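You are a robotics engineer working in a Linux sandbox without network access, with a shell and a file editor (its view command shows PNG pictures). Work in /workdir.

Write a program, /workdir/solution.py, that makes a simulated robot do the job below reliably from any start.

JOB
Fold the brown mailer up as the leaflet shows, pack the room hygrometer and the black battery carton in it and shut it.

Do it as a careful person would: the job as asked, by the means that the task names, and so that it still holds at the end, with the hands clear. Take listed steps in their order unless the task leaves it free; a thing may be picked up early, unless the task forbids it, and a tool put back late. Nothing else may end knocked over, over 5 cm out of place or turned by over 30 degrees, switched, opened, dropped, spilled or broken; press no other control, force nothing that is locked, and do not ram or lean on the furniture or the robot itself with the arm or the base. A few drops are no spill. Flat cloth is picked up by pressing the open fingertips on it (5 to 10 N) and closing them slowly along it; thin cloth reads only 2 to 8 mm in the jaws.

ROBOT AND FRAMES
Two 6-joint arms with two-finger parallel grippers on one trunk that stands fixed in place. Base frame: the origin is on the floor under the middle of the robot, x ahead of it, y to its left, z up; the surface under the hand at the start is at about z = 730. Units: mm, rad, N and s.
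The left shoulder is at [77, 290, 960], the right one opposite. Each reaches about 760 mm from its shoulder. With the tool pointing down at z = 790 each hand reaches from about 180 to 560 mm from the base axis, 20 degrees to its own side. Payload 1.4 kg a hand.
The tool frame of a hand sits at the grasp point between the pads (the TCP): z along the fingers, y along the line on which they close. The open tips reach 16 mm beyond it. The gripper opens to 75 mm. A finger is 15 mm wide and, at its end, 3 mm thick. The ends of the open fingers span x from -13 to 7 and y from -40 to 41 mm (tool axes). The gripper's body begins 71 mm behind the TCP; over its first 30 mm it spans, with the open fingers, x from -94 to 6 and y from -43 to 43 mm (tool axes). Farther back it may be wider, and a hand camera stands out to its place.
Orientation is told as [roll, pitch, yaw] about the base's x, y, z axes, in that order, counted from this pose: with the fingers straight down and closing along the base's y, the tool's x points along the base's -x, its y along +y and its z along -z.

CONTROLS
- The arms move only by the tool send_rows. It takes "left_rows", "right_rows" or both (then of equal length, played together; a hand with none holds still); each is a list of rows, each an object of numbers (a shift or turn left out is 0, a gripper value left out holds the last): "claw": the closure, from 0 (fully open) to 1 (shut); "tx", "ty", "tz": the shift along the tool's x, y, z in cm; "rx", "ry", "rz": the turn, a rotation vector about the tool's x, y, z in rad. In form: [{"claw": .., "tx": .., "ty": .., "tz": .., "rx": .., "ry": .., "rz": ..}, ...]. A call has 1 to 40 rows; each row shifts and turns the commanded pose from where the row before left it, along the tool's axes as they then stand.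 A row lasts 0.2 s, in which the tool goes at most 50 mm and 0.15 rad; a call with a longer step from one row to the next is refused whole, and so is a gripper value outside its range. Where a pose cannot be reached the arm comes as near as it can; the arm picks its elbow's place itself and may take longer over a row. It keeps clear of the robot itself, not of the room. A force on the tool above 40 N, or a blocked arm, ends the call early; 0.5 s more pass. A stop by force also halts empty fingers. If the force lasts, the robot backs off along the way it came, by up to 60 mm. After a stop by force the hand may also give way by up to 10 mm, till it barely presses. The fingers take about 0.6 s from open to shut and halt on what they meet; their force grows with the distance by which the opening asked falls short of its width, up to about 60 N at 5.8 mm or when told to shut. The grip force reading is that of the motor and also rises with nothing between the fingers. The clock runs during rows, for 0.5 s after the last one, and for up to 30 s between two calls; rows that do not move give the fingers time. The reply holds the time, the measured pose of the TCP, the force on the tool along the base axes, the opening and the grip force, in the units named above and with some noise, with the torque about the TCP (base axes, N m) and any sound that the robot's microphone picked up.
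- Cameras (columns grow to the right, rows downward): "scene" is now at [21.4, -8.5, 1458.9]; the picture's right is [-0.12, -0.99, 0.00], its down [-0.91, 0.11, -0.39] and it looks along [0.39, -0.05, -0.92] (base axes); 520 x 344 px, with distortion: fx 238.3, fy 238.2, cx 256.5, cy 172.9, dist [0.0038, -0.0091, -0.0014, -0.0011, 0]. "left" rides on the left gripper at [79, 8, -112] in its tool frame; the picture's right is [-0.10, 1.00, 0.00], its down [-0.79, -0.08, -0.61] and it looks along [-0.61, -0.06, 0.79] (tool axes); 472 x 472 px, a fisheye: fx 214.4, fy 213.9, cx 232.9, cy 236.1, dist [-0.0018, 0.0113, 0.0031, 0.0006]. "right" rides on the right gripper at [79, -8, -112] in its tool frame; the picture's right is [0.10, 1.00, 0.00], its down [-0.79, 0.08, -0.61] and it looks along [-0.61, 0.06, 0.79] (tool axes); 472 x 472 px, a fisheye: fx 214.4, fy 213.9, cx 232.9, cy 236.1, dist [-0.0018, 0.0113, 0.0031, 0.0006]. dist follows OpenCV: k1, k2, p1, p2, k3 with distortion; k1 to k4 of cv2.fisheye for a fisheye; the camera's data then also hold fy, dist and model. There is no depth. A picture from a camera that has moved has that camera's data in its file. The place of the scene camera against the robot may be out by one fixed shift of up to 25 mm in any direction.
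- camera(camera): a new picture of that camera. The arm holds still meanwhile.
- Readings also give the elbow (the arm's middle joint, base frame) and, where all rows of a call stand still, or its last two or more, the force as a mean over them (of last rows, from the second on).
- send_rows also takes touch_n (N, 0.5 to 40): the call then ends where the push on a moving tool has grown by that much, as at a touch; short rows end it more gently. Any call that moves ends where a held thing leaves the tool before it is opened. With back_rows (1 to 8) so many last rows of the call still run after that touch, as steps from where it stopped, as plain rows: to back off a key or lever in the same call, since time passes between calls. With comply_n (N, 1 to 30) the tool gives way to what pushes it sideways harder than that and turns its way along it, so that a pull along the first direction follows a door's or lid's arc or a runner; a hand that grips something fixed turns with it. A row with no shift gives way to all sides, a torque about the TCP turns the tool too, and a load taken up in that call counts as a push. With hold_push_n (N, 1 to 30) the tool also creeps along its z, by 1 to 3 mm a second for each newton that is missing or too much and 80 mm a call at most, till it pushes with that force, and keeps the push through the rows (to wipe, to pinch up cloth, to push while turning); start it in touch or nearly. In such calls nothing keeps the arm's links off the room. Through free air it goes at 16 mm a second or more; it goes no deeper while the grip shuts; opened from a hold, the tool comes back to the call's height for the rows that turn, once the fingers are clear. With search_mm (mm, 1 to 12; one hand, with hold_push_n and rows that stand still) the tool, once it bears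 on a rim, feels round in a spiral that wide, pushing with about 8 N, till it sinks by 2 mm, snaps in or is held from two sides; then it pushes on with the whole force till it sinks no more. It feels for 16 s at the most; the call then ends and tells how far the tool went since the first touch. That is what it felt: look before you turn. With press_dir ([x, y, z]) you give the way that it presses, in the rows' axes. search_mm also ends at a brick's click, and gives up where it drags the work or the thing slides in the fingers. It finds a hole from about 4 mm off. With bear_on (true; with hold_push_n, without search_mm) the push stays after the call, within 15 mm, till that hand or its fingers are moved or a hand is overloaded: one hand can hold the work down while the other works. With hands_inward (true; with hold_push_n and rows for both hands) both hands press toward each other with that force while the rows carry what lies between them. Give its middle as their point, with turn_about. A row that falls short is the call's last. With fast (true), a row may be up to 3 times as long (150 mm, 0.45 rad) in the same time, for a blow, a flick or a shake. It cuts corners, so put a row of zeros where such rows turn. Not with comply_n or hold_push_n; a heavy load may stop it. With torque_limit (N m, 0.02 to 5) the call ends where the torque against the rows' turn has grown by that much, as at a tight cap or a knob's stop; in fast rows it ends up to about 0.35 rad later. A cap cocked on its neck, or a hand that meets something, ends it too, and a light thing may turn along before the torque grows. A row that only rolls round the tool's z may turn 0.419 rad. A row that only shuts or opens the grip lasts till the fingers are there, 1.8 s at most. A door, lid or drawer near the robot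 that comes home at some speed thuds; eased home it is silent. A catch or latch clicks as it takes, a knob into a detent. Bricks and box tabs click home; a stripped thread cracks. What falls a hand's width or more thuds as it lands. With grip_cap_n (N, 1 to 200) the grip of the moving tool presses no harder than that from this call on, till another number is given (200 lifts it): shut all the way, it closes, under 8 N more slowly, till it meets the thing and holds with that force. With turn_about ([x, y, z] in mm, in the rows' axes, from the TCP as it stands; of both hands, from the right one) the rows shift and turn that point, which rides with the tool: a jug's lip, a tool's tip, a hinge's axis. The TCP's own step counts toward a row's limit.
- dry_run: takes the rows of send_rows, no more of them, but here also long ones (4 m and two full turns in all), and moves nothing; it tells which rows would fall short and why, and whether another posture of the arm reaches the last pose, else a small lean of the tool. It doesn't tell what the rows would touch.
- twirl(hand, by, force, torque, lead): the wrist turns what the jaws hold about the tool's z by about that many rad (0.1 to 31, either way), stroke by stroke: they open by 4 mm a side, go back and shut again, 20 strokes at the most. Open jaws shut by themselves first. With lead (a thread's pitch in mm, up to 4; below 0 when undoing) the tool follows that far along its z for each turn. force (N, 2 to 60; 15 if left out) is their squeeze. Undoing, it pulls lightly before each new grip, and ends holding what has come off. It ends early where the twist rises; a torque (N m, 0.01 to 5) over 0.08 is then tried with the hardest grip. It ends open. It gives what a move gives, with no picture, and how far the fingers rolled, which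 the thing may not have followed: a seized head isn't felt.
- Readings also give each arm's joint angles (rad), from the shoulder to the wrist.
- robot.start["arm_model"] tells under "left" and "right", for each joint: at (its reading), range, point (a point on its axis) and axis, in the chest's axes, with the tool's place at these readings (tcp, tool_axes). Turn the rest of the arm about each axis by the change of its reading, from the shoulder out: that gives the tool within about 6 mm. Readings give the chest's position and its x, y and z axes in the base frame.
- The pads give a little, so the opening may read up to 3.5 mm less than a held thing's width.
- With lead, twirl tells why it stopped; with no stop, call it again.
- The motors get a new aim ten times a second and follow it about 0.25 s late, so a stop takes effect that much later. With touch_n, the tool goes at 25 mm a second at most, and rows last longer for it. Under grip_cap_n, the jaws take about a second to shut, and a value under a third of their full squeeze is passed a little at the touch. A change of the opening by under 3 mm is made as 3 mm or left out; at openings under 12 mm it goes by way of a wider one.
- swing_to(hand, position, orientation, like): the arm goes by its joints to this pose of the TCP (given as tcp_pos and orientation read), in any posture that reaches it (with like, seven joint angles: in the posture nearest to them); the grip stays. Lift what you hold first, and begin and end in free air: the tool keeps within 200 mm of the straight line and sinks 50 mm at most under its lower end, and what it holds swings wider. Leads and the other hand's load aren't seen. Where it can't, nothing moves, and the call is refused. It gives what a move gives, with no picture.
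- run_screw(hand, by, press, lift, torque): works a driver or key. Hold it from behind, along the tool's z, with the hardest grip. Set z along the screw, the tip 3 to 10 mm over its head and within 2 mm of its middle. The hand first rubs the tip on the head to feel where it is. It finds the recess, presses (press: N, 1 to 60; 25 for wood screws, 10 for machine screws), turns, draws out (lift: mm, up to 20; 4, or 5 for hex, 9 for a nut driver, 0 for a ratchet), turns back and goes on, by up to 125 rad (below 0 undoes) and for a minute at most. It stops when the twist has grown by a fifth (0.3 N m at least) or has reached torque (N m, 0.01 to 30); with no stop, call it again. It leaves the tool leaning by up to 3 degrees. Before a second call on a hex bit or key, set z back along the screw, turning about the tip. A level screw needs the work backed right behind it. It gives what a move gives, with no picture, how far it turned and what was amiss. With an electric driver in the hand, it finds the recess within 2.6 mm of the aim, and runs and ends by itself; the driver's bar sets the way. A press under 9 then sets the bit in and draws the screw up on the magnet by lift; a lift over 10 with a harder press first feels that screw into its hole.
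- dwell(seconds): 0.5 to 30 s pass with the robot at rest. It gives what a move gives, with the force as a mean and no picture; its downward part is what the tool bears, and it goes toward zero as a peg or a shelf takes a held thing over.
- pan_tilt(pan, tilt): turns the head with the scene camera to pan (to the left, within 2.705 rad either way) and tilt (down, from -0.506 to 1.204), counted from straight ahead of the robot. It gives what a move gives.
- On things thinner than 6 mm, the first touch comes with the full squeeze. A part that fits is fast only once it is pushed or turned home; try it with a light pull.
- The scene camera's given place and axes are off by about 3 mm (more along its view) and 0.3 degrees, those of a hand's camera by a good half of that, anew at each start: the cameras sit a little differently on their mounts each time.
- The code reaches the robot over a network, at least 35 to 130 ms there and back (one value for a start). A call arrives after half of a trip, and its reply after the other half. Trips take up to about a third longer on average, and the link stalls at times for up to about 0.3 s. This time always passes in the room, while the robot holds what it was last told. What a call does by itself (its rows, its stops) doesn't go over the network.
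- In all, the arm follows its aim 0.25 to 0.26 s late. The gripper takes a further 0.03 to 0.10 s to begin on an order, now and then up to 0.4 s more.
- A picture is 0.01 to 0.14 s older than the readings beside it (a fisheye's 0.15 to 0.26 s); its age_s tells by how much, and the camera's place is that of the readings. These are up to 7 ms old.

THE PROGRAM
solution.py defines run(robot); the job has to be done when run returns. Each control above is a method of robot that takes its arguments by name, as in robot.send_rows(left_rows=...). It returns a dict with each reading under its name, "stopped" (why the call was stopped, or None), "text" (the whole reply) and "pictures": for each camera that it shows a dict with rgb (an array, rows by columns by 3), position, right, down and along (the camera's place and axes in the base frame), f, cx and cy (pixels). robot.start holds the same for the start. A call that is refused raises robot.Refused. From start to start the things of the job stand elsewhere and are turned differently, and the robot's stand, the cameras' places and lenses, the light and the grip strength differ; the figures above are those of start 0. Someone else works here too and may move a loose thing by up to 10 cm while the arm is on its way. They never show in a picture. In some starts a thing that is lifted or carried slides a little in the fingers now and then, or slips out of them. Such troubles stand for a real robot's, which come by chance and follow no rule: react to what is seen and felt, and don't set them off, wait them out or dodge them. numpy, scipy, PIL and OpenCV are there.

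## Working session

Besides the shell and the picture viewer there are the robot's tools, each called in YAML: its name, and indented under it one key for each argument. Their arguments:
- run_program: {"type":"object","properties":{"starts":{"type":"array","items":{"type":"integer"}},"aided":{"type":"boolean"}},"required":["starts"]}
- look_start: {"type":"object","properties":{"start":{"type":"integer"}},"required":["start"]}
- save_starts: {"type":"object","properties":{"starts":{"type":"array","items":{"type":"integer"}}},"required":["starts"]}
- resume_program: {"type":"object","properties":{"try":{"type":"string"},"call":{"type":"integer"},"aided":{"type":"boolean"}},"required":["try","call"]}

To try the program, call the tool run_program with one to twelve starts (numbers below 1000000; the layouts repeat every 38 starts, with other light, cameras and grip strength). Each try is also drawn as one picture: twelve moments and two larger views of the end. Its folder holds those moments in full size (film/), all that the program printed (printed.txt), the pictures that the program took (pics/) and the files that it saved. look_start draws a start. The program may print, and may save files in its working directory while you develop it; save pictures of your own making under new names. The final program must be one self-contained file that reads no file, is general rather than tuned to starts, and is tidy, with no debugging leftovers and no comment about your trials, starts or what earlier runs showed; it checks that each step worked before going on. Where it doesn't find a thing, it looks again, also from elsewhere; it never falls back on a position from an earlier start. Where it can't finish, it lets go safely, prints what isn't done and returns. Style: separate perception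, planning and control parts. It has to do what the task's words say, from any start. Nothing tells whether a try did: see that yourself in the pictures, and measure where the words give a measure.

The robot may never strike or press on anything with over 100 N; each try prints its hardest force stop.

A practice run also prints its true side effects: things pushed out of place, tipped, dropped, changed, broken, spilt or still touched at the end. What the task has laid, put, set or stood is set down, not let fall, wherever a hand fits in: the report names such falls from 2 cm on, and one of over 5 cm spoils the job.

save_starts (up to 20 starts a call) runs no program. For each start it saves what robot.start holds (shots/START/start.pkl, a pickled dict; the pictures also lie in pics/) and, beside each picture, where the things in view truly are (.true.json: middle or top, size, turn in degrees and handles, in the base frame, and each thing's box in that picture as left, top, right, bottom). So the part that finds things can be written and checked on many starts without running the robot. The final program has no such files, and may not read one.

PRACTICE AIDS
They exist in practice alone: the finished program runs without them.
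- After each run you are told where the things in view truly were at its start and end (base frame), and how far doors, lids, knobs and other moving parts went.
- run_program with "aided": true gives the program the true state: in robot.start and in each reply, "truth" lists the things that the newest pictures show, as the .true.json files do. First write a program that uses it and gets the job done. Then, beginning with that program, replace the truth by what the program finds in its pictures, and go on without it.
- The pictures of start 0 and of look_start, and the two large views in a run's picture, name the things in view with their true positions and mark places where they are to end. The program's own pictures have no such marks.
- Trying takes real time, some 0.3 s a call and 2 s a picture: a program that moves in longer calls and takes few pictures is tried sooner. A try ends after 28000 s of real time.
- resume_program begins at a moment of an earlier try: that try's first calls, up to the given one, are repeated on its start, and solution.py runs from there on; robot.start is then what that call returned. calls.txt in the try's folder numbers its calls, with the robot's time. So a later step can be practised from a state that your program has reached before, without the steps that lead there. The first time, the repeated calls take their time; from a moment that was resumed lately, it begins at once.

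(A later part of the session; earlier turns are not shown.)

```bash
cd /workdir; ls; ls src dev; wc -l src/*.py; cat src/a_geometry.py
```

```text
dev
pics
runs
shots
solution.py
src
start0
view
dev:
__pycache__
cam.py
coll.npy
coll.py
err28.pkl
err29.pkl
fitc.py
fitk.py
h0.py
h1.py
h2.py
h3.py
kin.py
kin0.py
last.sh
mont.py
off.sh
probe.pkl
st3.py
steps.py
t1.py
t10.py
t11.py
t12.py
t13.py
t14.py
t1g.py
t2.py
t3.py
t4.py
t5.py
t6.py
t7.py
t8.py
t9.py
vis.py

src:
__pycache__
a_geometry.py
b_fit.py
d_control.py
dev.py
x.py
  158 src/a_geometry.py
  377 src/b_fit.py
  181 src/d_control.py
   87 src/dev.py
   32 src/x.py
  835 total
"""Folds the brown mailer, packs the hygrometer and the battery carton in it and shuts it.

Lengths are in mm and fold angles in degrees. The box frame lies on the table under the middle of
the mailer's bottom: u to the right, v toward the lid, z up.
"""
import cv2
import numpy as np
from scipy.ndimage import gaussian_filter1d, maximum_filter1d
from scipy.spatial.transform import Rotation

# ============================================================================================
# Geometry: rotations, the arms, the mailer
# ============================================================================================

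rad, deg, norm = np.radians, np.degrees, np.linalg.norm


def vec(*values):
    return np.array(values, float)


def turn(rotvec):
    return cv2.Rodrigues(np.array(rotvec, float))[0]


def rotvec_of(matrix):
    return Rotation.from_matrix(matrix).as_rotvec()


def about(axis, angle):
    """The rotation by an angle in degrees."""
    return turn(np.array(axis, float) * rad(angle))


X, Y, UP = np.eye(3)
TABLE_Z = 730.0
SIDE = {"left": 1.0, "right": -1.0}
OTHER = {"left": "right", "right": "left"}
TOOL_DOWN = np.diag([-1.0, 1.0, -1.0])
TOOL_IN_WRIST = np.array([[0, 0, 1.0], [0, 1, 0], [-1, 0, 0]])
JOINT_LOW = vec(-2.583, -1.536, 0.42, -1.536, 0.035, -2.059)
JOINT_HIGH = vec(3.019, 2.059, 3.054, 1.536, 3.107, 2.059)
UPPER_ARM, FOREARM, FOREARM_KINK = 264.0, np.hypot(244.9, 60), np.arctan2(60, 244.9)


def shoulder(hand):
    return vec(60, 300 * SIDE[hand], 960)


def chain(hand, q):
    """TCP, tool axes, and a point and the axis of each joint."""
    s = SIDE[hand]
    r1 = turn(-s * q[0] * UP)
    r2 = r1 @ turn(q[1] * Y)
    r3 = r2 @ turn((q[2] - np.pi / 2) * Y)
    r4 = r3 @ turn(q[3] * Y)
    r5 = r4 @ turn(s * (q[4] - np.pi / 2) * UP)
    r6 = r5 @ turn(-s * q[5] * X)
    links = [shoulder(hand), 20 * r1[:, 0], UPPER_ARM * r2[:, 2], r3 @ [244.9, 0, 60], 74 * r4[:, 0], np.zeros(3)]
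    points = np.cumsum(links, axis=0)
    axes = np.array([-s * UP, r1[:, 1], r1[:, 1], r1[:, 1], s * r4[:, 2], -s * r5[:, 0]])
    return points[-1] + r6 @ [166.3, 0, -44], r6 @ TOOL_IN_WRIST, points, axes


def solve_joints(hand, p, axes):
    """The joint angles for a TCP pose, None if it is too far or too near."""
    s = SIDE[hand]
    wrist = p - 44 * axes[:, 0] - 166.3 * axes[:, 2] - shoulder(hand)
    bearing = np.arctan2(wrist[1], wrist[0])
    r1 = turn(bearing * UP)
    along, wrist = r1.T @ axes[:, 2], r1.T @ wrist
    pitch = (np.arctan2(-along[2], along[0]) + np.pi / 2) % (2 * np.pi) - np.pi / 2
    yaw = np.arcsin(np.clip(along[1], -1, 1))
    out, rise = wrist[0] - 20 - 74 * np.cos(pitch), wrist[2] + 74 * np.sin(pitch)
    span = np.hypot(out, rise)
    at_shoulder = (UPPER_ARM**2 + span**2 - FOREARM**2) / (2 * UPPER_ARM * span)
    at_elbow = (UPPER_ARM**2 + FOREARM**2 - span**2) / (2 * UPPER_ARM * FOREARM)
    if max(abs(at_shoulder), abs(at_elbow)) > 1:
        return None
    q2 = np.pi / 2 - np.arctan2(rise, out) - np.arccos(at_shoulder)
    q3 = np.pi - np.arccos(at_elbow) + FOREARM_KINK
    roll = (r1 @ turn(pitch * Y) @ turn(yaw * UP)).T @ axes @ TOOL_IN_WRIST.T
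    return vec(-s * bearing, q2, q3, pitch - q2 - q3 + np.pi / 2, np.pi / 2 + s * yaw,
               -s * np.arctan2(roll[2, 1], roll[1, 1]))


def joint_margin(q):
    return -1.0 if q is None else min((q - JOINT_LOW).min(), (JOINT_HIGH - q).min())


def read_pose(reply, hand):
    axes = Rotation.from_euler("xyz", reply[hand + "_orientation"]).as_matrix() @ TOOL_DOWN
    return vec(*reply[hand + "_tcp_pos"]), axes


def tool(yaw=0.0, lean_u=0.0, lean_v=0.0):
    """Tool axes in the box frame. At yaw 0 the camera is in front and the jaws close along u;
    the leans are the degrees by which the fingers point toward +u and +v."""
    return turn(rad(vec(lean_v, -lean_u, 0))) @ about(UP, yaw) @ np.array([[0, -1, 0], [-1, 0, 0], [0, 0, -1.0]])


CARD = 2.8
HALF_LENGTH, HALF_WIDTH, WALL, LID = 108.3, 66.5, 63.0, 129.6
EAR_U, WING_U = 104.9, 97.1


def die_line():
    """name -> (parent, outline on the flat blank). An outline runs anticlockwise and its panel
    hangs on the line from its last point to its first. F, B: front and back wall; L: lid; T: tuck
    flap; after l or r: fe, be: ears; o, t, i: outer wall, wall top, inner wall; w: lid wing."""
    panels = {
        "base": (None, [(-108.3, -66.5), (108.3, -66.5), (108.3, 66.5), (-108.3, 66.5)]),
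        "F": ("base", [(-104.9, -66.5), (-104.9, -129.6), (-11, -129.6), (0, -119), (11, -129.6),
                       (104.9, -129.6), (104.9, -66.5)]),
        "B": ("base", [(104.9, 66.5), (104.9, 129.4), (-104.9, 129.4), (-104.9, 66.5)]),
        "L": ("B", [(97.1, 129.4), (97.1, 259), (-97.1, 259), (-97.1, 129.4)]),
        "T": ("L", [(93, 259), (93, 294), (87, 309), (72, 315), (-72, 315), (-87, 309), (-93, 294), (-93, 259)]),
    }
    ear = [(104.9, 70), (165, 70), (168, 72), (168, 111), (143, 125), (104.9, 127.5)]
    right = {
        "be": ("B", ear),
        "fe": ("F", [(u, -v) for u, v in ear[::-1]]),
        "o": ("base", [(108.3, -67.8), (171.3, -67.8), (171.3, 67.8), (108.3, 67.8)]),
        "t": ("o", [(171.3, -64), (178.1, -64), (178.1, 64), (171.3, 64)]),
        "i": ("t", [(178.1, -64), (240, -62), (240, 62), (178.1, 64)]),
        "w": ("L", [(97.1, 131.5), (112, 136), (126, 146), (138, 160), (147, 177), (152, 195), (152, 233),
                    (97.1, 252)]),
    }
    for side, sign in (("r", 1), ("l", -1)):
        for name, (parent, outline) in right.items():
            mirrored = [(sign * u, v) for u, v in outline][::sign]
            panels[side + name] = (parent if parent in panels else side + parent, mirrored)
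    return panels


PANELS = die_line()
NAMES = list(PANELS)
INDEX = {name: i for i, name in enumerate(NAMES)}
FOLDS = NAMES[1:]


def panel_frames(folds):
    """Rotation and shift of each panel from the flat blank's middle plane into the box frame."""
    turns, shifts = [np.eye(3)], [UP * CARD / 2]
    for name in FOLDS:
        parent, outline = PANELS[name]
        a, b, k = vec(*outline[-1], 0), vec(*outline[0], 0), INDEX[parent]
        fold = about((b - a) / norm(b - a), folds.get(name, 0.0))
        turns.append(turns[k] @ fold)
        shifts.append(shifts[k] + turns[k] @ (a - fold @ a))
    return np.array(turns), np.array(shifts)


def on_panel(name, folds, u, v, off=0.0):
    """Where a point of the flat blank lies once folded; off is toward the inside of the box."""
    turns, shifts = panel_frames(folds)
    return turns[INDEX[name]] @ vec(u, v, off) + shifts[INDEX[name]]
```

```bash
cd /workdir; cat src/d_control.py; cat src/dev.py; cat src/x.py; cat solution.py; cat dev/off.sh
```

```text
from b_fit import *

# ============================================================================================
# Control: keyframes in the box frame, played on soft joints
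# ============================================================================================

JOINT_STIFFNESS = vec(78, 75, 75, 15, 13, 10)
JOINT_PLAY = vec(0.004, 0.020, 0.015, 0.012, 0.011, 0.009)
OPEN = 75.0
TIP = vec(1, 0, 16)
NO_FORCE = np.zeros(3)


class Trouble(Exception):
    """A step did not go as planned."""


class Key:
    """A keyframe: the tool's point `tip` at p with these axes, pushing with `force`, the jaws at `gap`.
    What is left out stays. The way there is straight, or by the joints with swing."""

    def __init__(self, p=None, axes=None, force=None, gap=None, tip=None, rows=None, pace=20, swing=False):
        self.p, self.axes, self.force, self.gap, self.tip = p, axes, force, gap, tip
        self.rows, self.pace, self.swing = rows, pace, swing


class Arm:
    """What one arm has been told. Its command leads the wanted joint angles by the bend that the
    wanted force causes and by the friction's dead band."""

    def __init__(self, hand, reply):
        self.hand, self.gap, self.tip = hand, OPEN, TIP
        self.restart(*read_pose(reply, hand))

    def restart(self, p, axes):
        self.command = p, axes
        self.q = self.wanted = self.loaded = solve_joints(self.hand, p, axes)
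        self.drift, self.bias, self.force = np.zeros(6), np.zeros(6), NO_FORCE

    def lead(self, q, force, tip):
        p, axes, points, joints = chain(self.hand, q)
        loaded = q + self.bias + np.cross(joints, p + axes @ tip - points) @ force / 1000 / JOINT_STIFFNESS
        self.drift = np.clip(self.drift + (loaded - self.loaded) / 0.002, -1, 1)
        self.wanted, self.loaded, self.force, self.tip = q, loaded, force, tip
        return chain(self.hand, loaded + self.drift * JOINT_PLAY)[:2]

    def rows_needed(self, p, axes):
        return max(norm(p - self.command[0]) / 49, norm(rotvec_of(self.command[1].T @ axes)) / 0.147)

    def rows_to(self, p, axes, gap, count):
        start, start_axes = self.command
        spin, rows = rotvec_of(start_axes.T @ axes) / count, []
        for k in range(count):
            shift = (start_axes @ turn(spin * k)).T @ (p - start) / count / 10
            rows.append(dict(zip(("tx", "ty", "tz", "rx", "ry", "rz", "claw"), map(float, [*shift, *spin, 1 - gap / OPEN]))))
        self.command, self.gap = (p, axes), gap
        return rows


class Rig:
    """The robot, with what is believed about it and about the box."""

    def __init__(self, robot):
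        self.robot, self.reply, self.belief = robot, robot.start, Belief()
        self.arms = {hand: Arm(hand, robot.start) for hand in SIDE}

    def in_box(self, hand, q, tip):
        p, axes = self.belief.true_pose(hand, q)
        return self.belief.axes.T @ (p + axes @ tip - self.belief.origin), self.belief.axes.T @ axes

    def where(self, hand, tip=None):
        arm = self.arms[hand]
        return self.in_box(hand, arm.q, arm.tip if tip is None else tip)

    def aim(self, hand, tip=None):
        arm = self.arms[hand]
        return self.in_box(hand, arm.wanted, arm.tip if tip is None else tip)

    def gap(self, hand):
        return self.reply[hand + "_finger_gap"]

    def torque(self, hand):
        return self.belief.axes.T @ self.reply[hand + "_wrist_torque"]

    def joints(self, hand, p, axes, tip=TIP):
        axes = self.belief.axes @ axes
        return self.belief.joints_for(hand, self.belief.origin + self.belief.axes @ p - axes @ tip, axes,
                                      self.arms[hand].wanted)

    def plan(self, hand, keys):
        """One state of the arm for each row: joints, force, tip and gap."""
        arm, states = self.arms[hand], []
        q, force, tip, gap = arm.wanted, arm.force, arm.tip, arm.gap

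        def reach(p, axes):
            joints = self.joints(hand, p, axes, tip)
            if joint_margin(joints) < 0:
                raise Trouble(f"the {hand} hand cannot reach {np.round(p)}")
            return joints

        for key in keys:
            tip = tip if key.tip is None else vec(*key.tip)
            p, axes = self.in_box(hand, q, tip)
            shift = np.zeros(3) if key.p is None else vec(*key.p) - p
            spin = np.zeros(3) if key.axes is None else rotvec_of(axes.T @ key.axes)
            push = np.zeros(3) if key.force is None else self.belief.axes @ vec(*key.force) - force
            widen = 0 if key.gap is None else key.gap - gap
            stride = reach(p + shift, axes @ turn(spin)) - q
            count = key.rows or int(np.ceil(max(0.1, norm(shift) / (35 if key.swing else key.pace), norm(spin) / 0.12,
                                                norm(push) / 5, np.abs(stride).max() / 0.12)))
            for t in np.arange(1, count + 1) / count:
                joints = q + stride * t if key.swing else reach(p + shift * t, axes @ turn(spin * t))
                states.append((joints, force + push * t, tip, gap + widen * t))
            q, force, gap = q + stride, force + push, gap + widen
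        return states

    def play(self, keys, rest=1, **options):
        """Plays keyframes for one or both hands, then rests for some rows."""
        plans = {hand: self.plan(hand, keys[hand]) for hand in keys}
        rows = {hand: [] for hand in keys}
        for hand in keys:
            if any(key.swing for key in keys[hand]):
                self.arms[hand].bias, self.belief.residue[hand] = np.zeros(6), np.zeros(6)
        for k in range(max(map(len, plans.values())) + rest):
            states = {hand: plan[min(k, len(plan) - 1)] for hand, plan in plans.items()}
            goals = {hand: self.arms[hand].lead(*states[hand][:3]) for hand in keys}
            count = int(np.ceil(max(0.1, *(self.arms[hand].rows_needed(*goals[hand]) for hand in keys))))
            for hand in keys:
                rows[hand] += self.arms[hand].rows_to(*goals[hand], states[hand][3], count)
        for first in range(0, max(map(len, rows.values())), 40):
            self.send({hand: rows[hand][first:first + 40] for hand in keys}, options)

    def send(self, rows, options):
        self.read(self.robot.send_rows(**{hand + "_rows": rows[hand] for hand in rows}, **options))
        if self.reply["stopped"] or "out of reach" in self.reply["text"]:
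            for hand in rows:
                self.arms[hand].restart(*read_pose(self.reply, hand))
            raise Trouble(self.reply["stopped"] or "a pose was out of reach")

    def read(self, reply):
        self.reply = reply
        for hand, arm in self.arms.items():
            q = solve_joints(hand, *read_pose(reply, hand))
            arm.q = arm.wanted if q is None else q

    def move(self, hand, *keys, **options):
        self.play({hand: keys}, **options)

    def trim(self, hand, *keys, **options):
        """Moves on from rest in free air, making up for what the arm now lags."""
        arm = self.arms[hand]
        arm.bias = arm.bias + 0.8 * np.clip(arm.wanted - arm.q, -0.02, 0.02)
        self.move(hand, *(keys or [Key()]), **options)

    def view(self, name, picture=None):
        picture = picture or self.robot.camera(camera=name)["pictures"][name]
        if name not in SIDE:
            return View(picture)
        tcp, axes = read_pose(self.reply, name)
        mount = self.belief.mount
        if mount[name] is None and self.gap(name) > OPEN - 0.6:
            mount[name] = mount_offset(picture, tcp, axes)
        return View(picture, tcp, 0.0 if mount[name] is None else axes @ mount[name])

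    def look(self, name, options=({},), picture=None):
        """Updates the belief from a picture. Each option is another guess at some of the folds."""
        view = self.view(name, picture)
        q = self.arms[name].q if name in SIDE else None
        noise = 0.3 if q is None else 1 + norm(self.arms[name].force) / 10
        rows, covariance = self.belief.prior(name, q, noise)
        fits = []
        for option in options:
            guess = rows @ self.belief.mean
            guess[[9 + FOLDS.index(fold) for fold in option]] = list(option.values())
            fits.append((Fit(view, guess, covariance), option))
        fit, option = max(fits, key=lambda pair: pair[0].score())
        if fit.quality > 0.33:
            self.belief.mean[[self.belief.FOLD[FOLDS.index(fold)] for fold in option]] = list(option.values())
            self.belief.take(name, q, fit, noise)
        return fit

"""development hooks: logging against the truth, marks, offline check"""
import os,sys,glob,pickle,traceback,linecache
from d_control import *
import d_control
sys.path.insert(0,'/workdir/dev');import coll
OFF=bool(os.environ.get('OFF'))
np.set_printoptions(precision=1,suppress=True,linewidth=200)
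SHORT={'front wall':'F','back wall':'B','lid':'L','tuck flap':'T'}
for a,b in (('left','l'),('right','r')):
    SHORT.update({a+' front ear':b+'fe',a+' back ear':b+'be',a+' outer wall':b+'o',a+' wall top':b+'t',a+' inner wall':b+'i',a+' lid wing':b+'w'})
def f3(v): return ','.join(f'{x:.0f}' for x in v).replace('-0,','0,')
def say(*a): print(*a) if OFF else print(*a,file=open('log.txt','a'))
def site():
    fr=[f for f in traceback.extract_stack() if os.path.basename(f.filename) in('e_steps.py','solution.py','x.py')]
    return f'{fr[-1].name[:9]}:{fr[-1].lineno}' if fr else ''
def draw(view,x,scale=2):
    folds=folds_of(x);ev=Evidence(view,x,folds,2);cam=view.placed(x);R,t=panel_frames(folds)
    im=cv2.resize(view.rgb[...,::-1],None,fx=scale,fy=scale,interpolation=cv2.INTER_CUBIC)
    for i,f,rr in zip(ev.strokes,ev.flat,ev.likeness):
        uv=(cam.project(np.array([f-STROKE_HALF[i]*.4,f+STROKE_HALF[i]*.4])@R[STROKE_PANEL[i]].T+t[STROKE_PANEL[i]])+.5)*scale-.5;v=rr[3:6].max()
        cv2.line(im,*(tuple(np.round(a*16).astype(int)) for a in uv),(255,0,0) if v==UNSEEN else (0,200,0) if v>.4 else (0,0,255),1,cv2.LINE_AA,4)
    return im
class Dev(Rig):
    cheat=False;quiet=()
    def __init__(s,robot,src=None):
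        if src:
            s.__dict__.update(pickle.load(open(glob.glob(f'/workdir/runs/{src[0]:03d}_*')[0]+f'/state{src[1]}.pkl','rb')));s.robot=robot;s.pics=[];return
        Rig.__init__(s,robot);s.n=0;s.pics=[];s.ang={};s.things={};s.shown={};s.tb=None;s.truth(robot.start)
    def seed(s):
        s.belief.mean[:3]=*s.tb['centre'][:2],rad(s.tb['yaw']);s.belief.disturb(3,1)
        if not OFF:
            for c in('left','right','scene'): s.look(c,picture=s.robot.start['pictures'][c])
    def mark(s,tag=''):
        if OFF: return
        d={k:v for k,v in s.__dict__.items() if k not in('robot','pics')};d['reply']={k:v for k,v in s.reply.items() if k!='pictures'}
        pickle.dump(d,open(f'state{s.n}.pkl','wb'));say('== mark',s.n,tag)
    def truth(s,r):
        for t in r.get('truth') or []:
            s.things[t['name']]=t
            if t['name']=='brown mailer': s.tb=t
            elif 'now' in t and t['name'].startswith('brown'): s.ang[SHORT[t['name'][13:]]]=t['now']
    def state(s):
        if not s.tb: return ''
        b=s.belief.axes.T@(np.array(s.tb['centre'])-s.belief.origin);new={k:round(v) for k,v in s.ang.items()}
        o=f" box{b[0]:.0f},{b[1]:.0f},{b[2]:.0f},y{s.tb['yaw']-deg(s.belief.mean[2]):.0f}"+(f",t{s.tb['tilt']} " if s.tb['tilt'] else ' ')+' '.join(f'{k}={v}' for k,v in sorted(new.items()) if v!=s.shown.get(k,0));s.shown=new;return o
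    def play(s,keys,**kw):
        s.clear=vec(999,999,999);lead=Arm.lead
        def spy(arm,*a):
            o=lead(arm,*a);qc={h:A.loaded+A.drift*JOINT_PLAY for h,A in s.arms.items()}
            s.clear=np.minimum(s.clear,[coll.dbody(arm.hand,qc[arm.hand]),coll.darm(qc['left'],qc['right']),100*joint_margin(qc[arm.hand])]);return o
        Arm.lead=spy
        try: Rig.play(s,keys,**kw)
        finally: Arm.lead=lead
    def send(s,rows,options):
        if OFF:
            for A in s.arms.values(): A.q=A.wanted
            if min(s.clear*vec(1,1,2))<float(os.environ.get('CL',15)): say(site(),'clear',f3(s.clear),*(f3(s.where(h)[0]) for h in rows))
            return
        s.n+=1;s.hands=list(rows);s.at=site();Rig.send(s,rows,options)
    def read(s,r):
        Rig.read(s,r);s.truth(r);o=f'{s.n} {s.at}'
        note=[l[:130] for l in r['text'].split('\n') if not (l.startswith(('left_','right_','chest','head','time_s')) or 'joints allow' in l or 'stops so far' in l)]
        for h in s.hands:
            (p,R),(p1,R1)=s.where(h),s.aim(h);a=deg(rotvec_of(R@R1.T))
            o+=f" {h[0]} {f3(p)} e{f3(p-p1)}"+(f" r{f3(a)}" if norm(a)>2 else '')+f" F{f3(s.belief.axes.T@r[h+'_force'])} g{r[h+'_finger_gap']:.0f}"
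        say(o+s.state(),f'CLEAR {f3(s.clear)}' if min(s.clear)<8 else '',note or '')
    def view(s,name,picture=None):
        if picture is None:
            r=s.robot.camera(camera=name);s.n+=1;s.truth(r);picture=r['pictures'][name]
        s.v=Rig.view(s,name,picture)
        pickle.dump(dict(name=name,pic=picture,reply={k:v for k,v in s.reply.items() if k!='pictures'},belief=s.belief,arms=s.arms,ang=s.ang,tb=s.tb,things=s.things),open(f'pic{s.n:03d}{name[0]}.pkl','wb'));return s.v
    def look(s,name,options=({},),picture=None):
        if OFF: return None
        sd=np.sqrt(np.diag(s.belief.covariance))[s.belief.FOLD];fit=Rig.look(s,name,options,picture);f=s.belief.folds
        say(f"{s.n} LOOK {name[0]} q{fit.quality:.2f} c{fit.cost:.0f} n{len(fit.found)}"+(f" tip {f3(s.where(name)[0])}" if name in SIDE else '')+s.state(),*(f'{k}~{f[k]:.0f}({s.ang.get(k,0):.0f})' for k,d in zip(FOLDS,sd) if d>2.5 or abs(f[k]-s.ang.get(k,f[k]))>2.5))
        cv2.imwrite(f'fit{s.n:03d}{name[0]}.png',draw(s.v,fit.x))
        if s.cheat:
            for k,v in s.ang.items(): s.belief.expect(1,**{k:v})
        return fit
class Fake:
    def __init__(s,c=(400,0),yaw=-90):
        s.start=pickle.load(open('/workdir/shots/0/start.pkl','rb'));s.start['truth']=[dict(name='brown mailer',centre=[*c,731],yaw=yaw,tilt=0)]
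def guard(f):
    def run(robot):
        try: f(robot)
        except Exception as e: say('EXC',repr(e)[:200],[f'{f.name}:{f.lineno}' for f in traceback.extract_tb(e.__traceback__)[1:]])
    return run
from dev import *
K=Key
def seat(s,h,p,R,axis,dn=18):
    lean=-3.5
    s.move(h,K(p+UP*14,R(lean),pace=15));s.look(h)
    s.trim(h,K(p+UP*6,R(lean)))
    s.move(h,K(p+UP*1.5,rows=2),K(force=-UP*dn,rows=5))
    if OFF: return 0
    m=lambda:s.torque(h)@axis
    o=f'   lean {lean}:{m():.2f}'
    for k in range(4):
        if m()>0: break
        lean-=1.5;s.move(h,K(axes=R(lean)));o+=f' {lean}:{m():.2f}'
    for k in range(10):
        if m()<-.012*dn: break
        lean+=.8;s.move(h,K(axes=R(lean)));o+=f' {lean:.1f}:{m():.2f}'
    say(o);return lean
def frontwall(s,h='left',u=-40,tops=(42,42,42),sls=(0,0,0)):
    out=-Y;axis=np.cross(out,UP);dn=20;F=0
    for top,sl in zip(tops,sls):
        R0=tool(-90*SIDE[h],sl*SIDE[h],0);sg=-np.sign(R0[:,1]@out);x=-8 if sl else 0
        R=lambda a:about(axis,a)@R0
        p=vec(u,-61.5,2.8);pt=vec(x,37.5*sg,16)
        if F==0: s.move(h,K(p+UP*40,R(2),NO_FORCE,75,pt,swing=True))
        if F<8: seat(s,h,p,R,axis,dn)
        else: s.trim(h,K(p+UP*4,R(1)),K(p,rows=1),K(force=-UP*dn))
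        s.mark()
        s.move(h,K(gap=0,rows=1),rest=4,grip_cap_n=13)
        g=66 if OFF else s.gap(h);pg=vec(x,sg*g/2,16);p1=s.aim(h,pg)[0]
        for a in (4,10,20,30,top): s.move(h,K(p1,R(a),tip=pg),rest=0)
        s.move(h,K(force=-UP*3,rows=2),K(p1,gap=75,tip=pt,rows=2),K(p+UP*8,force=NO_FORCE))
        s.move(h,K(axes=R(3)));s.belief.expect(8,F=F+25);s.belief.disturb(3,1);s.look(h,[{'F':F},{'F':F+25}]);F=s.ang.get('F',25)
import sys; sys.path.insert(0,'/workdir/src')
from x import *
@guard
def run(robot):
    s=Dev(robot);s.seed()
    s.move('right',K((260,0,150),tool(30),swing=True))
    s.cheat=True;frontwall(s,u=-30,tops=(38,38,38))
    s.look('scene')
#!/bin/sh
cd /workdir; OFF=1 python3 -c "
import sys;sys.path.insert(0,'/workdir');sys.path.insert(0,'/workdir/src')
import solution,dev;solution.run(dev.Fake($1))"
```

```bash
cd /workdir; cat src/b_fit.py
```

```text
from a_geometry import *

# ============================================================================================
# Perception: cameras, fitting the folded blank to a picture, the belief
# ============================================================================================


class Camera:
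    def __init__(self, picture):
        self.position = vec(*picture["position"])
        u, _, vt = np.linalg.svd(np.c_[picture["right"], picture["down"], picture["along"]])
        self.axes = u @ vt
        self.focal, self.centre = vec(picture["f"], picture["fy"]), vec(picture["cx"], picture["cy"])
        self.dist, self.fisheye = vec(*picture["dist"]), picture["model"] == "fisheye"

    def project(self, points):
        local, k = (points - self.position) @ self.axes, self.dist
        if self.fisheye:
            r = np.hypot(local[..., 0], local[..., 1]) + 1e-9
            t = np.arctan2(r, local[..., 2])
            gain = t * np.polyval([*k[::-1], 1], t * t) / r
            return local[..., :2] * gain[..., None] * self.focal + self.centre
        x, y = (local[..., i] / np.maximum(local[..., 2], 1e-3) for i in (0, 1))
        r2 = np.minimum(x * x + y * y, 4)
        gain = np.polyval([k[4], k[1], k[0], 1], r2)
        return np.stack([x * gain + 2 * k[2] * x * y + k[3] * (r2 + 2 * x * x),
                         y * gain + 2 * k[3] * x * y + k[2] * (r2 + 2 * y * y)], -1) * self.focal + self.centre


def sample(image, pixels):
    maps = [pixels[..., k].reshape(len(pixels), -1).astype(np.float32) for k in (0, 1)]
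    return cv2.remap(image, *maps, cv2.INTER_LINEAR).reshape(pixels.shape[:-1] + image.shape[2:])


def grid(origin, row_step, column_step, rows, columns):
    return origin + np.arange(rows)[:, None, None] * row_step + np.arange(columns)[:, None] * column_step


def mount_offset(picture, tcp, axes):
    """How far a hand camera sits off its stated place (tool axes), told by the open fingertips."""
    camera, grey, cell = Camera(picture), picture["rgb"].astype(np.float32).mean(2), 0.25
    ends, faces = [], []
    for side in (-1, 1):
        patch = sample(grey, camera.project(grid(tcp + axes @ vec(18, 27 * side, 16), -cell * axes[:, 0],
                                                 cell * side * axes[:, 1], 90, 90)))
        dark, light = np.percentile(patch, 4), np.median(patch[:, :12])
        finger = patch < (dark + light) / 2
        if light < 2 * dark or finger[:8].any() or finger[:, :8].any() or not finger[-1].any():
            return None
        top = finger.any(1).argmax()
        ends.append(18 - cell * top)
        faces.append(side * (27 + cell * finger[top + 8:top + 24].argmax(1).mean()))
    eye = axes.T @ (camera.position - tcp)
    seen = vec(np.mean(ends), np.mean(faces), 16)
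    offset = vec(TIP_SEEN_X, 0, 16) - eye - (seen - eye) * TIP_SEEN_GAP / (faces[1] - faces[0])
    return offset if norm(offset) < 9 else None


TIP_SEEN_X, TIP_SEEN_GAP = 6.0, 76.0


class View:
    """A picture made ready for edge search. The camera's pose is corrected about the pivot."""

    def __init__(self, picture, pivot=None, offset=0.0):
        self.camera, self.rgb = Camera(picture), picture["rgb"]
        self.position, self.axes = self.camera.position + offset, self.camera.axes
        self.pivot = self.position if pivot is None else pivot
        rgb = self.rgb.astype(np.float32)
        grey, soft = rgb[..., :2].mean(2), cv2.GaussianBlur(rgb, (0, 0), 1)
        self.shade = np.log(grey + 2)
        warmth, level = np.log((soft[..., 0] + 4) / (soft[..., 2] + 4)), np.percentile(grey[grey > 15], 75)
        brown = np.percentile(warmth[grey > 0.7 * level], 75)
        usable = (soft[..., 0] > 0.27 * level) & (warmth > brown - np.where(soft[..., 0] > 0.5 * level, 0.22, 0.1))
        self.usable = cv2.erode(usable.astype(np.uint8), np.ones((3, 3), np.uint8)).astype(np.float32)

    def placed(self, x):
        """The camera in the box frame. x: the box's x, y and yaw, the camera's shift and turn."""
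        box, error = turn(x[2] * UP), turn(x[6:9])
        self.camera.axes = box.T @ error @ self.axes
        self.camera.position = box.T @ (self.pivot + error @ (self.position - self.pivot) + x[3:6]
                                        - vec(x[0], x[1], TABLE_Z))
        return self.camera


CUT, CREASE, DOUBLE_CREASE = range(3)


def strokes_of_blank(length=22):
    """Short pieces of the outline and the creases: panel, kind, middle, half chord, outward normal."""
    strokes = []

    def add(panel, kind, a, b, trim):
        a, b = vec(*a, 0), vec(*b, 0)
        way, size = (b - a) / norm(b - a), norm(b - a) - 2 * trim
        count = max(1, round(size / length)) if size > 11 else 0
        for k in range(count):
            strokes.append((INDEX[panel], kind, a + way * (trim + size * (k + 0.5) / count),
                            way * size / count / 2, np.cross(way, UP)))

    hinges = [(vec(*PANELS[name][1][-1], 0), vec(*PANELS[name][1][0], 0)) for name in FOLDS]
    for name in FOLDS:
        outline = PANELS[name][1]
        if name[1:] == "t":
            add(name, DOUBLE_CREASE, *(vec(*outline[k]) * vec(1.02, 1) for k in (-1, 0)), 4)
        elif name[1:] != "i":
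            add(name, CREASE, outline[-1], outline[0], 4)
        for a, b in zip(outline, outline[1:]):
            middle = (vec(*a, 0) + vec(*b, 0)) / 2
            if not any(norm(middle - p) + norm(middle - q) < norm(p - q) + 1e-6 for p, q in hinges):
                add(name, CUT, a, b, 1.5)
    return [np.array(column) for column in zip(*strokes)]


STROKE_PANEL, STROKE_KIND, STROKE_MIDDLE, STROKE_HALF, STROKE_OUT = strokes_of_blank()
MASK_ORIGIN = vec(260, 170)
PANEL_MASKS = np.array([cv2.fillPoly(np.zeros((520, 520), np.uint8),
                                     [np.int32(np.round((outline + MASK_ORIGIN) * 16))], 1, shift=4)
                        for _, outline in PANELS.values()], bool)
PIXEL_STEP, UNSEEN = 0.5, 0.25


def panel_hits(turns, shifts, eye, points):
    """For each panel and point: how far past the point the ray from the eye meets it, or nan."""
    eyes, distance = np.einsum("kji,kj->ki", turns, eye - shifts), norm(points - eye, axis=1)
    rays = np.einsum("kji,nj->kni", turns, (points - eye) / distance[:, None])
    run = -eyes[:, 2:] / np.where(np.abs(rays[..., 2]) < 1e-6, 1e-6, rays[..., 2])
    cell = np.clip(np.round(eyes[:, None, :2] + run[..., None] * rays[..., :2] + MASK_ORIGIN), 0, 519).astype(int)
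    met = PANEL_MASKS[np.arange(len(turns))[:, None], cell[..., 1], cell[..., 0]] & (run > 0)
    return np.where(met, run - distance, np.nan)


def dot(a, b):
    return (a * b).sum(-1)


def unit(a):
    return a / (norm(a, axis=-1, keepdims=True) + 1e-9)


class Evidence:
    """The strokes that a camera should see and, for each offset across a stroke in the picture,
    how much the picture looks like that stroke there (0 to 1, UNSEEN where it is covered)."""

    def __init__(self, view, x, folds, reach):
        camera = view.placed(x)
        turns, shifts = panel_frames(folds)

        def folded(flat):
            return np.einsum("nij,nj->ni", turns[STROKE_PANEL], flat)

        half, normal = folded(STROKE_HALF), turns[STROKE_PANEL, :, 2]
        ray = unit(folded(STROKE_MIDDLE) + shifts[STROKE_PANEL] - camera.position)
        across = unit(np.cross(ray, half))
        across *= np.sign(dot(across, folded(STROKE_OUT)) + 1e-9)[:, None]
        facing, cut = -dot(ray, normal), STROKE_KIND == CUT
        bent = np.array([folds.get(name, 0.0) for name in NAMES])[STROKE_PANEL] > 25
        flat = STROKE_MIDDLE + np.sign(np.where(cut, dot(across, normal), facing))[:, None] * UP * CARD / 2
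        middle = folded(flat) + shifts[STROKE_PANEL]

        probes = np.r_[middle - 0.8 * half, middle + 0.8 * half, middle + 4 * across]
        hits = panel_hits(turns, shifts, camera.position, probes).reshape(len(turns), 3, -1)
        hits[STROKE_PANEL, :, np.arange(len(middle))] = np.nan
        hidden = (hits[:, :2] < -np.where(cut, 2.5, 5)).any((0, 1))
        on_table = cut & np.isnan(hits[:, 2]).all(0)

        pixels = camera.project(middle[:, None] + half[:, None] * np.linspace(-0.9, 0.9, 7)[:, None])
        chord = pixels[:, -1] - pixels[:, 0]
        normals = unit(chord[:, ::-1] * vec(-1, 1))
        scale = dot(camera.project(middle + across) - pixels[:, 3], normals)
        normals *= np.sign(scale)[:, None]
        inside = ((pixels > 2) & (pixels < vec(*view.shade.shape[::-1]) - 3)).all((1, 2))
        plain = cut | (np.abs(facing) > 0.25) & ~(bent & ((facing < 0) | (STROKE_KIND == DOUBLE_CREASE)))
        k = np.flatnonzero(~hidden & inside & plain & (norm(chord, axis=1) > 3))

        pad = 16
        offsets = np.arange(-reach / PIXEL_STEP - pad, reach / PIXEL_STEP + pad + 0.1) * PIXEL_STEP
        likeness, clear = np.zeros((0, len(offsets))), np.zeros((0, len(offsets)), bool)
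        if len(k):
            at = pixels[k, None] + normals[k, None, None] * offsets[:, None, None]
            width = np.abs(scale * facing)[k] * np.where(STROKE_KIND[k] == DOUBLE_CREASE, 8, 3.5)
            likeness = self.rate(sample(view.shade, at).mean(2), width, on_table[k], (~cut & ~bent)[k])
            clear = ~maximum_filter1d(sample(view.usable, at).min(2) < 0.5, 9, axis=1)
        keep = clear[:, pad:-pad].mean(1) > 0.3
        self.likeness = np.where(clear, likeness, UNSEEN)[keep, pad:-pad]
        k = k[keep]
        self.strokes, self.flat, self.normals = k, flat[k], normals[k]
        self.weights = np.sqrt(np.minimum(norm(chord[k], axis=1) / 14, 1))

    @staticmethod
    def rate(profiles, width, on_table, flat_crease):
        """Card on the table is a step to lighter, a flat crease a dark band, the rest any edge."""
        def neighbours(blur, apart):
            smooth, n = gaussian_filter1d(profiles, blur / PIXEL_STEP, axis=1), int(apart / PIXEL_STEP)
            return np.roll(smooth, n, 1), smooth, np.roll(smooth, -n, 1)

        before, _, after = neighbours(0.6, 1.5)
        step = after - before
        before, here, after = neighbours(0.6, 2)
        line = np.minimum(before, after) - here
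        band = np.zeros_like(profiles)
        for size, apart in enumerate((2, 3, 5, 8)):
            before, here, after = neighbours(0.35 * apart, apart)
            rows = np.digitize(width, (2.4, 3.9, 6.3)) == size
            band[rows] = ((before + after) / 2 - here - 0.3 * np.abs(before - after))[rows]
        return np.select([on_table[:, None], flat_crease[:, None]],
                         [np.tanh(np.maximum(step, -0.3 * step) / 0.16), np.tanh(np.maximum(band, 0) / 0.05)],
                         0.8 * np.tanh(np.maximum(np.abs(step), 1.5 * line) / 0.12))

    def pixels(self, view, x, folds):
        turns, shifts = panel_frames(folds)
        panel = STROKE_PANEL[self.strokes]
        return view.placed(x).project(np.einsum("nij,nj->ni", turns[panel], self.flat) + shifts[panel])

    def at(self, offsets, likeness=None):
        likeness = self.likeness if likeness is None else likeness
        last = likeness.shape[1] - 1
        columns = np.clip(np.round(offsets / PIXEL_STEP + last / 2), 0, last).astype(int)
        return likeness[np.arange(len(likeness)), columns]


def folds_of(x):
    return dict(zip(FOLDS, x[9:]))


class Fit:
    """The most likely box pose (3), camera error (6) and fold angles for a picture and a prior."""

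    def __init__(self, view, mean, covariance):
        root, rng = np.linalg.cholesky(covariance), np.random.default_rng(0)
        z = np.zeros(len(mean))
        self.x, self.covariance, self.quality, self.cost = mean, covariance, 0.0, 0.0
        self.panels, self.found, self.weights = np.zeros(0, int), np.zeros(0), np.zeros(0)
        evidence = Evidence(view, mean, folds_of(mean), 8)
        if len(evidence.strokes) < 6:
            return
        doubt = np.percentile(norm(self.slopes(view, evidence, mean, root), axis=1), 90)
        for reach in [r for r in (32, 16) if 3.5 * doubt > r * 0.6] + [8, 4]:
            x = mean + root @ z
            evidence = Evidence(view, x, folds_of(x), reach)
            if len(evidence.strokes) < 6:
                return
            slopes = self.slopes(view, evidence, x, root)
            step, information = self.refine(evidence, slopes, z, self.search(evidence, slopes, z, reach, rng))
            z = z + step
        found = evidence.at(slopes @ step)
        seen = found != UNSEEN
        self.panels, self.found, self.weights = STROKE_PANEL[evidence.strokes[seen]], found[seen], evidence.weights[seen]
        self.x, self.covariance = mean + root @ z, root @ np.linalg.inv(information) @ root.T
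        self.quality, self.cost = self.support(*NAMES), z @ z / 2

    def support(self, *names):
        """How well the picture shows these panels' edges where the fit has them."""
        rows = np.isin(self.panels, [INDEX[name] for name in names])
        return float(self.found[rows] @ self.weights[rows] / (self.weights[rows].sum() + 1))

    def score(self):
        return 3 * (self.found - UNSEEN) @ self.weights - self.cost

    @staticmethod
    def slopes(view, evidence, x, root):
        """Pixels across each stroke for a standard deviation of each of the prior's components."""
        here = evidence.pixels(view, x, folds_of(x))
        moved = [evidence.pixels(view, x + 0.02 * e, folds_of(x + 0.02 * e)) for e in root.T]
        return dot(np.array(moved) - here, evidence.normals).T / 0.02

    @staticmethod
    def search(evidence, slopes, z, reach, rng):
        """Cross-entropy search on ever less blurred evidence."""
        size, step = len(z), np.zeros(len(z))
        spread = np.linalg.inv(np.eye(size) + slopes.T @ slopes * 48 / len(slopes) / reach**2)
        for _ in range(16):
            blur = max(0.35 * np.sqrt(np.median(dot(slopes @ spread, slopes))), 0.3) / PIXEL_STEP
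            likeness = gaussian_filter1d(maximum_filter1d(evidence.likeness, 2 * int(blur) + 1, axis=1), 0.7 * blur, axis=1)
            likeness[:, [0, -1]] = UNSEEN / 2
            tries = step + rng.standard_normal((1200, size)) @ np.linalg.cholesky(spread + 1e-9 * np.eye(size)).T
            scores = 3 * evidence.at(tries @ slopes.T, likeness) @ evidence.weights - dot(z + tries, z + tries) / 2
            best = tries[np.argsort(-scores)[:100]]
            spread = 0.3 * spread + 0.7 * (best - step).T @ (best - step) / len(best)
            step = best.mean(0)
        return step

    @staticmethod
    def refine(evidence, slopes, z, step):
        """Weighted least squares toward the nearest peak of each stroke's evidence."""
        likeness = np.where(evidence.likeness == UNSEEN, 0, evidence.likeness)
        offsets = (np.arange(likeness.shape[1]) - likeness.shape[1] // 2) * PIXEL_STEP
        for width in (1.5, 1.2, 1, 1):
            pull = likeness**3 * np.exp(-0.5 * ((offsets - (slopes @ step)[:, None]) / width) ** 2) + 1e-9
            weights = evidence.weights * np.minimum(4 * pull.max(1), 1)
            information = np.eye(len(z)) + slopes.T @ (slopes * weights[:, None])
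            step = np.linalg.solve(information, slopes.T @ (weights * (pull @ offsets) / pull.sum(1)) - z)
        return step, information


class Belief:
    """A Kalman filter over the box's pose, its folds and the errors of the arms and the scene camera.
    An arm's error is six joint offsets, a shift in base axes and a shift in tool axes."""

    BOX, FOLD = np.arange(3), np.arange(3, 3 + len(FOLDS))
    ERROR = {"left": FOLD[-1] + 1 + np.arange(12), "right": FOLD[-1] + 13 + np.arange(12),
             "scene": FOLD[-1] + 25 + np.arange(6)}

    def __init__(self):
        arm = [*rad([1.2, 1.5, 1.5, 3.5, 2.5, 2.5]), 14, 14, 14, 1.5, 1.5, 1.5]
        self.covariance = np.diag(np.square([1, 1, 0.01, *[0.2] * len(FOLDS), *arm, *arm, 12, 12, 12, *rad([0.3] * 3)]))
        self.mean = np.zeros(len(self.covariance))
        self.residue = {hand: np.zeros(6) for hand in SIDE}
        self.mount = dict.fromkeys(SIDE)
        for hand, side in SIDE.items():
            tip_error = np.zeros((3, len(self.mean)))
            q = solve_joints(hand, vec(340, 200 * side, 880), TOOL_DOWN)
            tip_error[:, self.ERROR[hand]] = self.error_basis(hand, q)[:3]
            shared = self.covariance @ tip_error.T
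            self.covariance -= shared @ np.linalg.solve(tip_error @ shared + 40 * np.eye(3), shared.T)

    @staticmethod
    def error_basis(hand, q):
        p, axes, points, joints = chain(hand, q)
        return np.block([[np.cross(joints, p - points).T, np.eye(3), axes], [joints.T, np.zeros((3, 6))]])

    def arm_error(self, hand, q):
        return self.error_basis(hand, q) @ self.mean[self.ERROR[hand]] + self.residue[hand]

    def true_pose(self, hand, q):
        (p, axes), error = chain(hand, q)[:2], self.arm_error(hand, q)
        return p + error[:3], turn(error[3:]) @ axes

    def joints_for(self, hand, p, axes, near):
        q = near
        for _ in range(3):
            error = self.arm_error(hand, q)
            q = solve_joints(hand, p - error[:3], turn(-error[3:]) @ axes)
            if q is None:
                break
        return q

    @property
    def origin(self):
        return vec(self.mean[0], self.mean[1], TABLE_Z)

    @property
    def axes(self):
        return turn(self.mean[2] * UP)

    @property
    def folds(self):
        return dict(zip(FOLDS, self.mean[self.FOLD]))

    def forget(self, index, value, doubt):
        self.covariance[index, :] = self.covariance[:, index] = 0
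        self.mean[index], self.covariance[index, index] = value, np.square(doubt)

    def expect(self, doubt, **folds):
        for name, angle in folds.items():
            self.forget(self.FOLD[FOLDS.index(name)], angle, doubt)

    def disturb(self, shift, spin):
        """The box may have moved by about so many mm and degrees."""
        self.covariance[self.BOX, self.BOX] += np.square([shift, shift, rad(spin)])

    def prior(self, name, q, noise):
        """The fit's parameters as a linear map of the state, and their covariance."""
        rows = np.zeros((9 + len(FOLDS), len(self.mean)))
        rows[np.arange(3), self.BOX] = rows[9 + np.arange(len(FOLDS)), self.FOLD] = 1
        rows[3:9, self.ERROR[name]] = np.eye(6) if name == "scene" else self.error_basis(name, q)
        own = np.square([0.2, 0.2, 0.001, *[1.2 * noise] * 3, *[rad(0.5) * noise] * 3, *[0.3] * len(FOLDS)])
        return rows, rows @ self.covariance @ rows.T + np.diag(own)

    def take(self, name, q, fit, noise):
        rows, covariance = self.prior(name, q, noise)
        gain = self.covariance @ rows.T @ np.linalg.inv(covariance)
        self.mean = self.mean + gain @ (fit.x - rows @ self.mean)
        self.covariance = self.covariance + gain @ (fit.covariance - covariance) @ gain.T
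        if name in SIDE:
            self.residue[name] = (fit.x - rows @ self.mean)[3:9]
```

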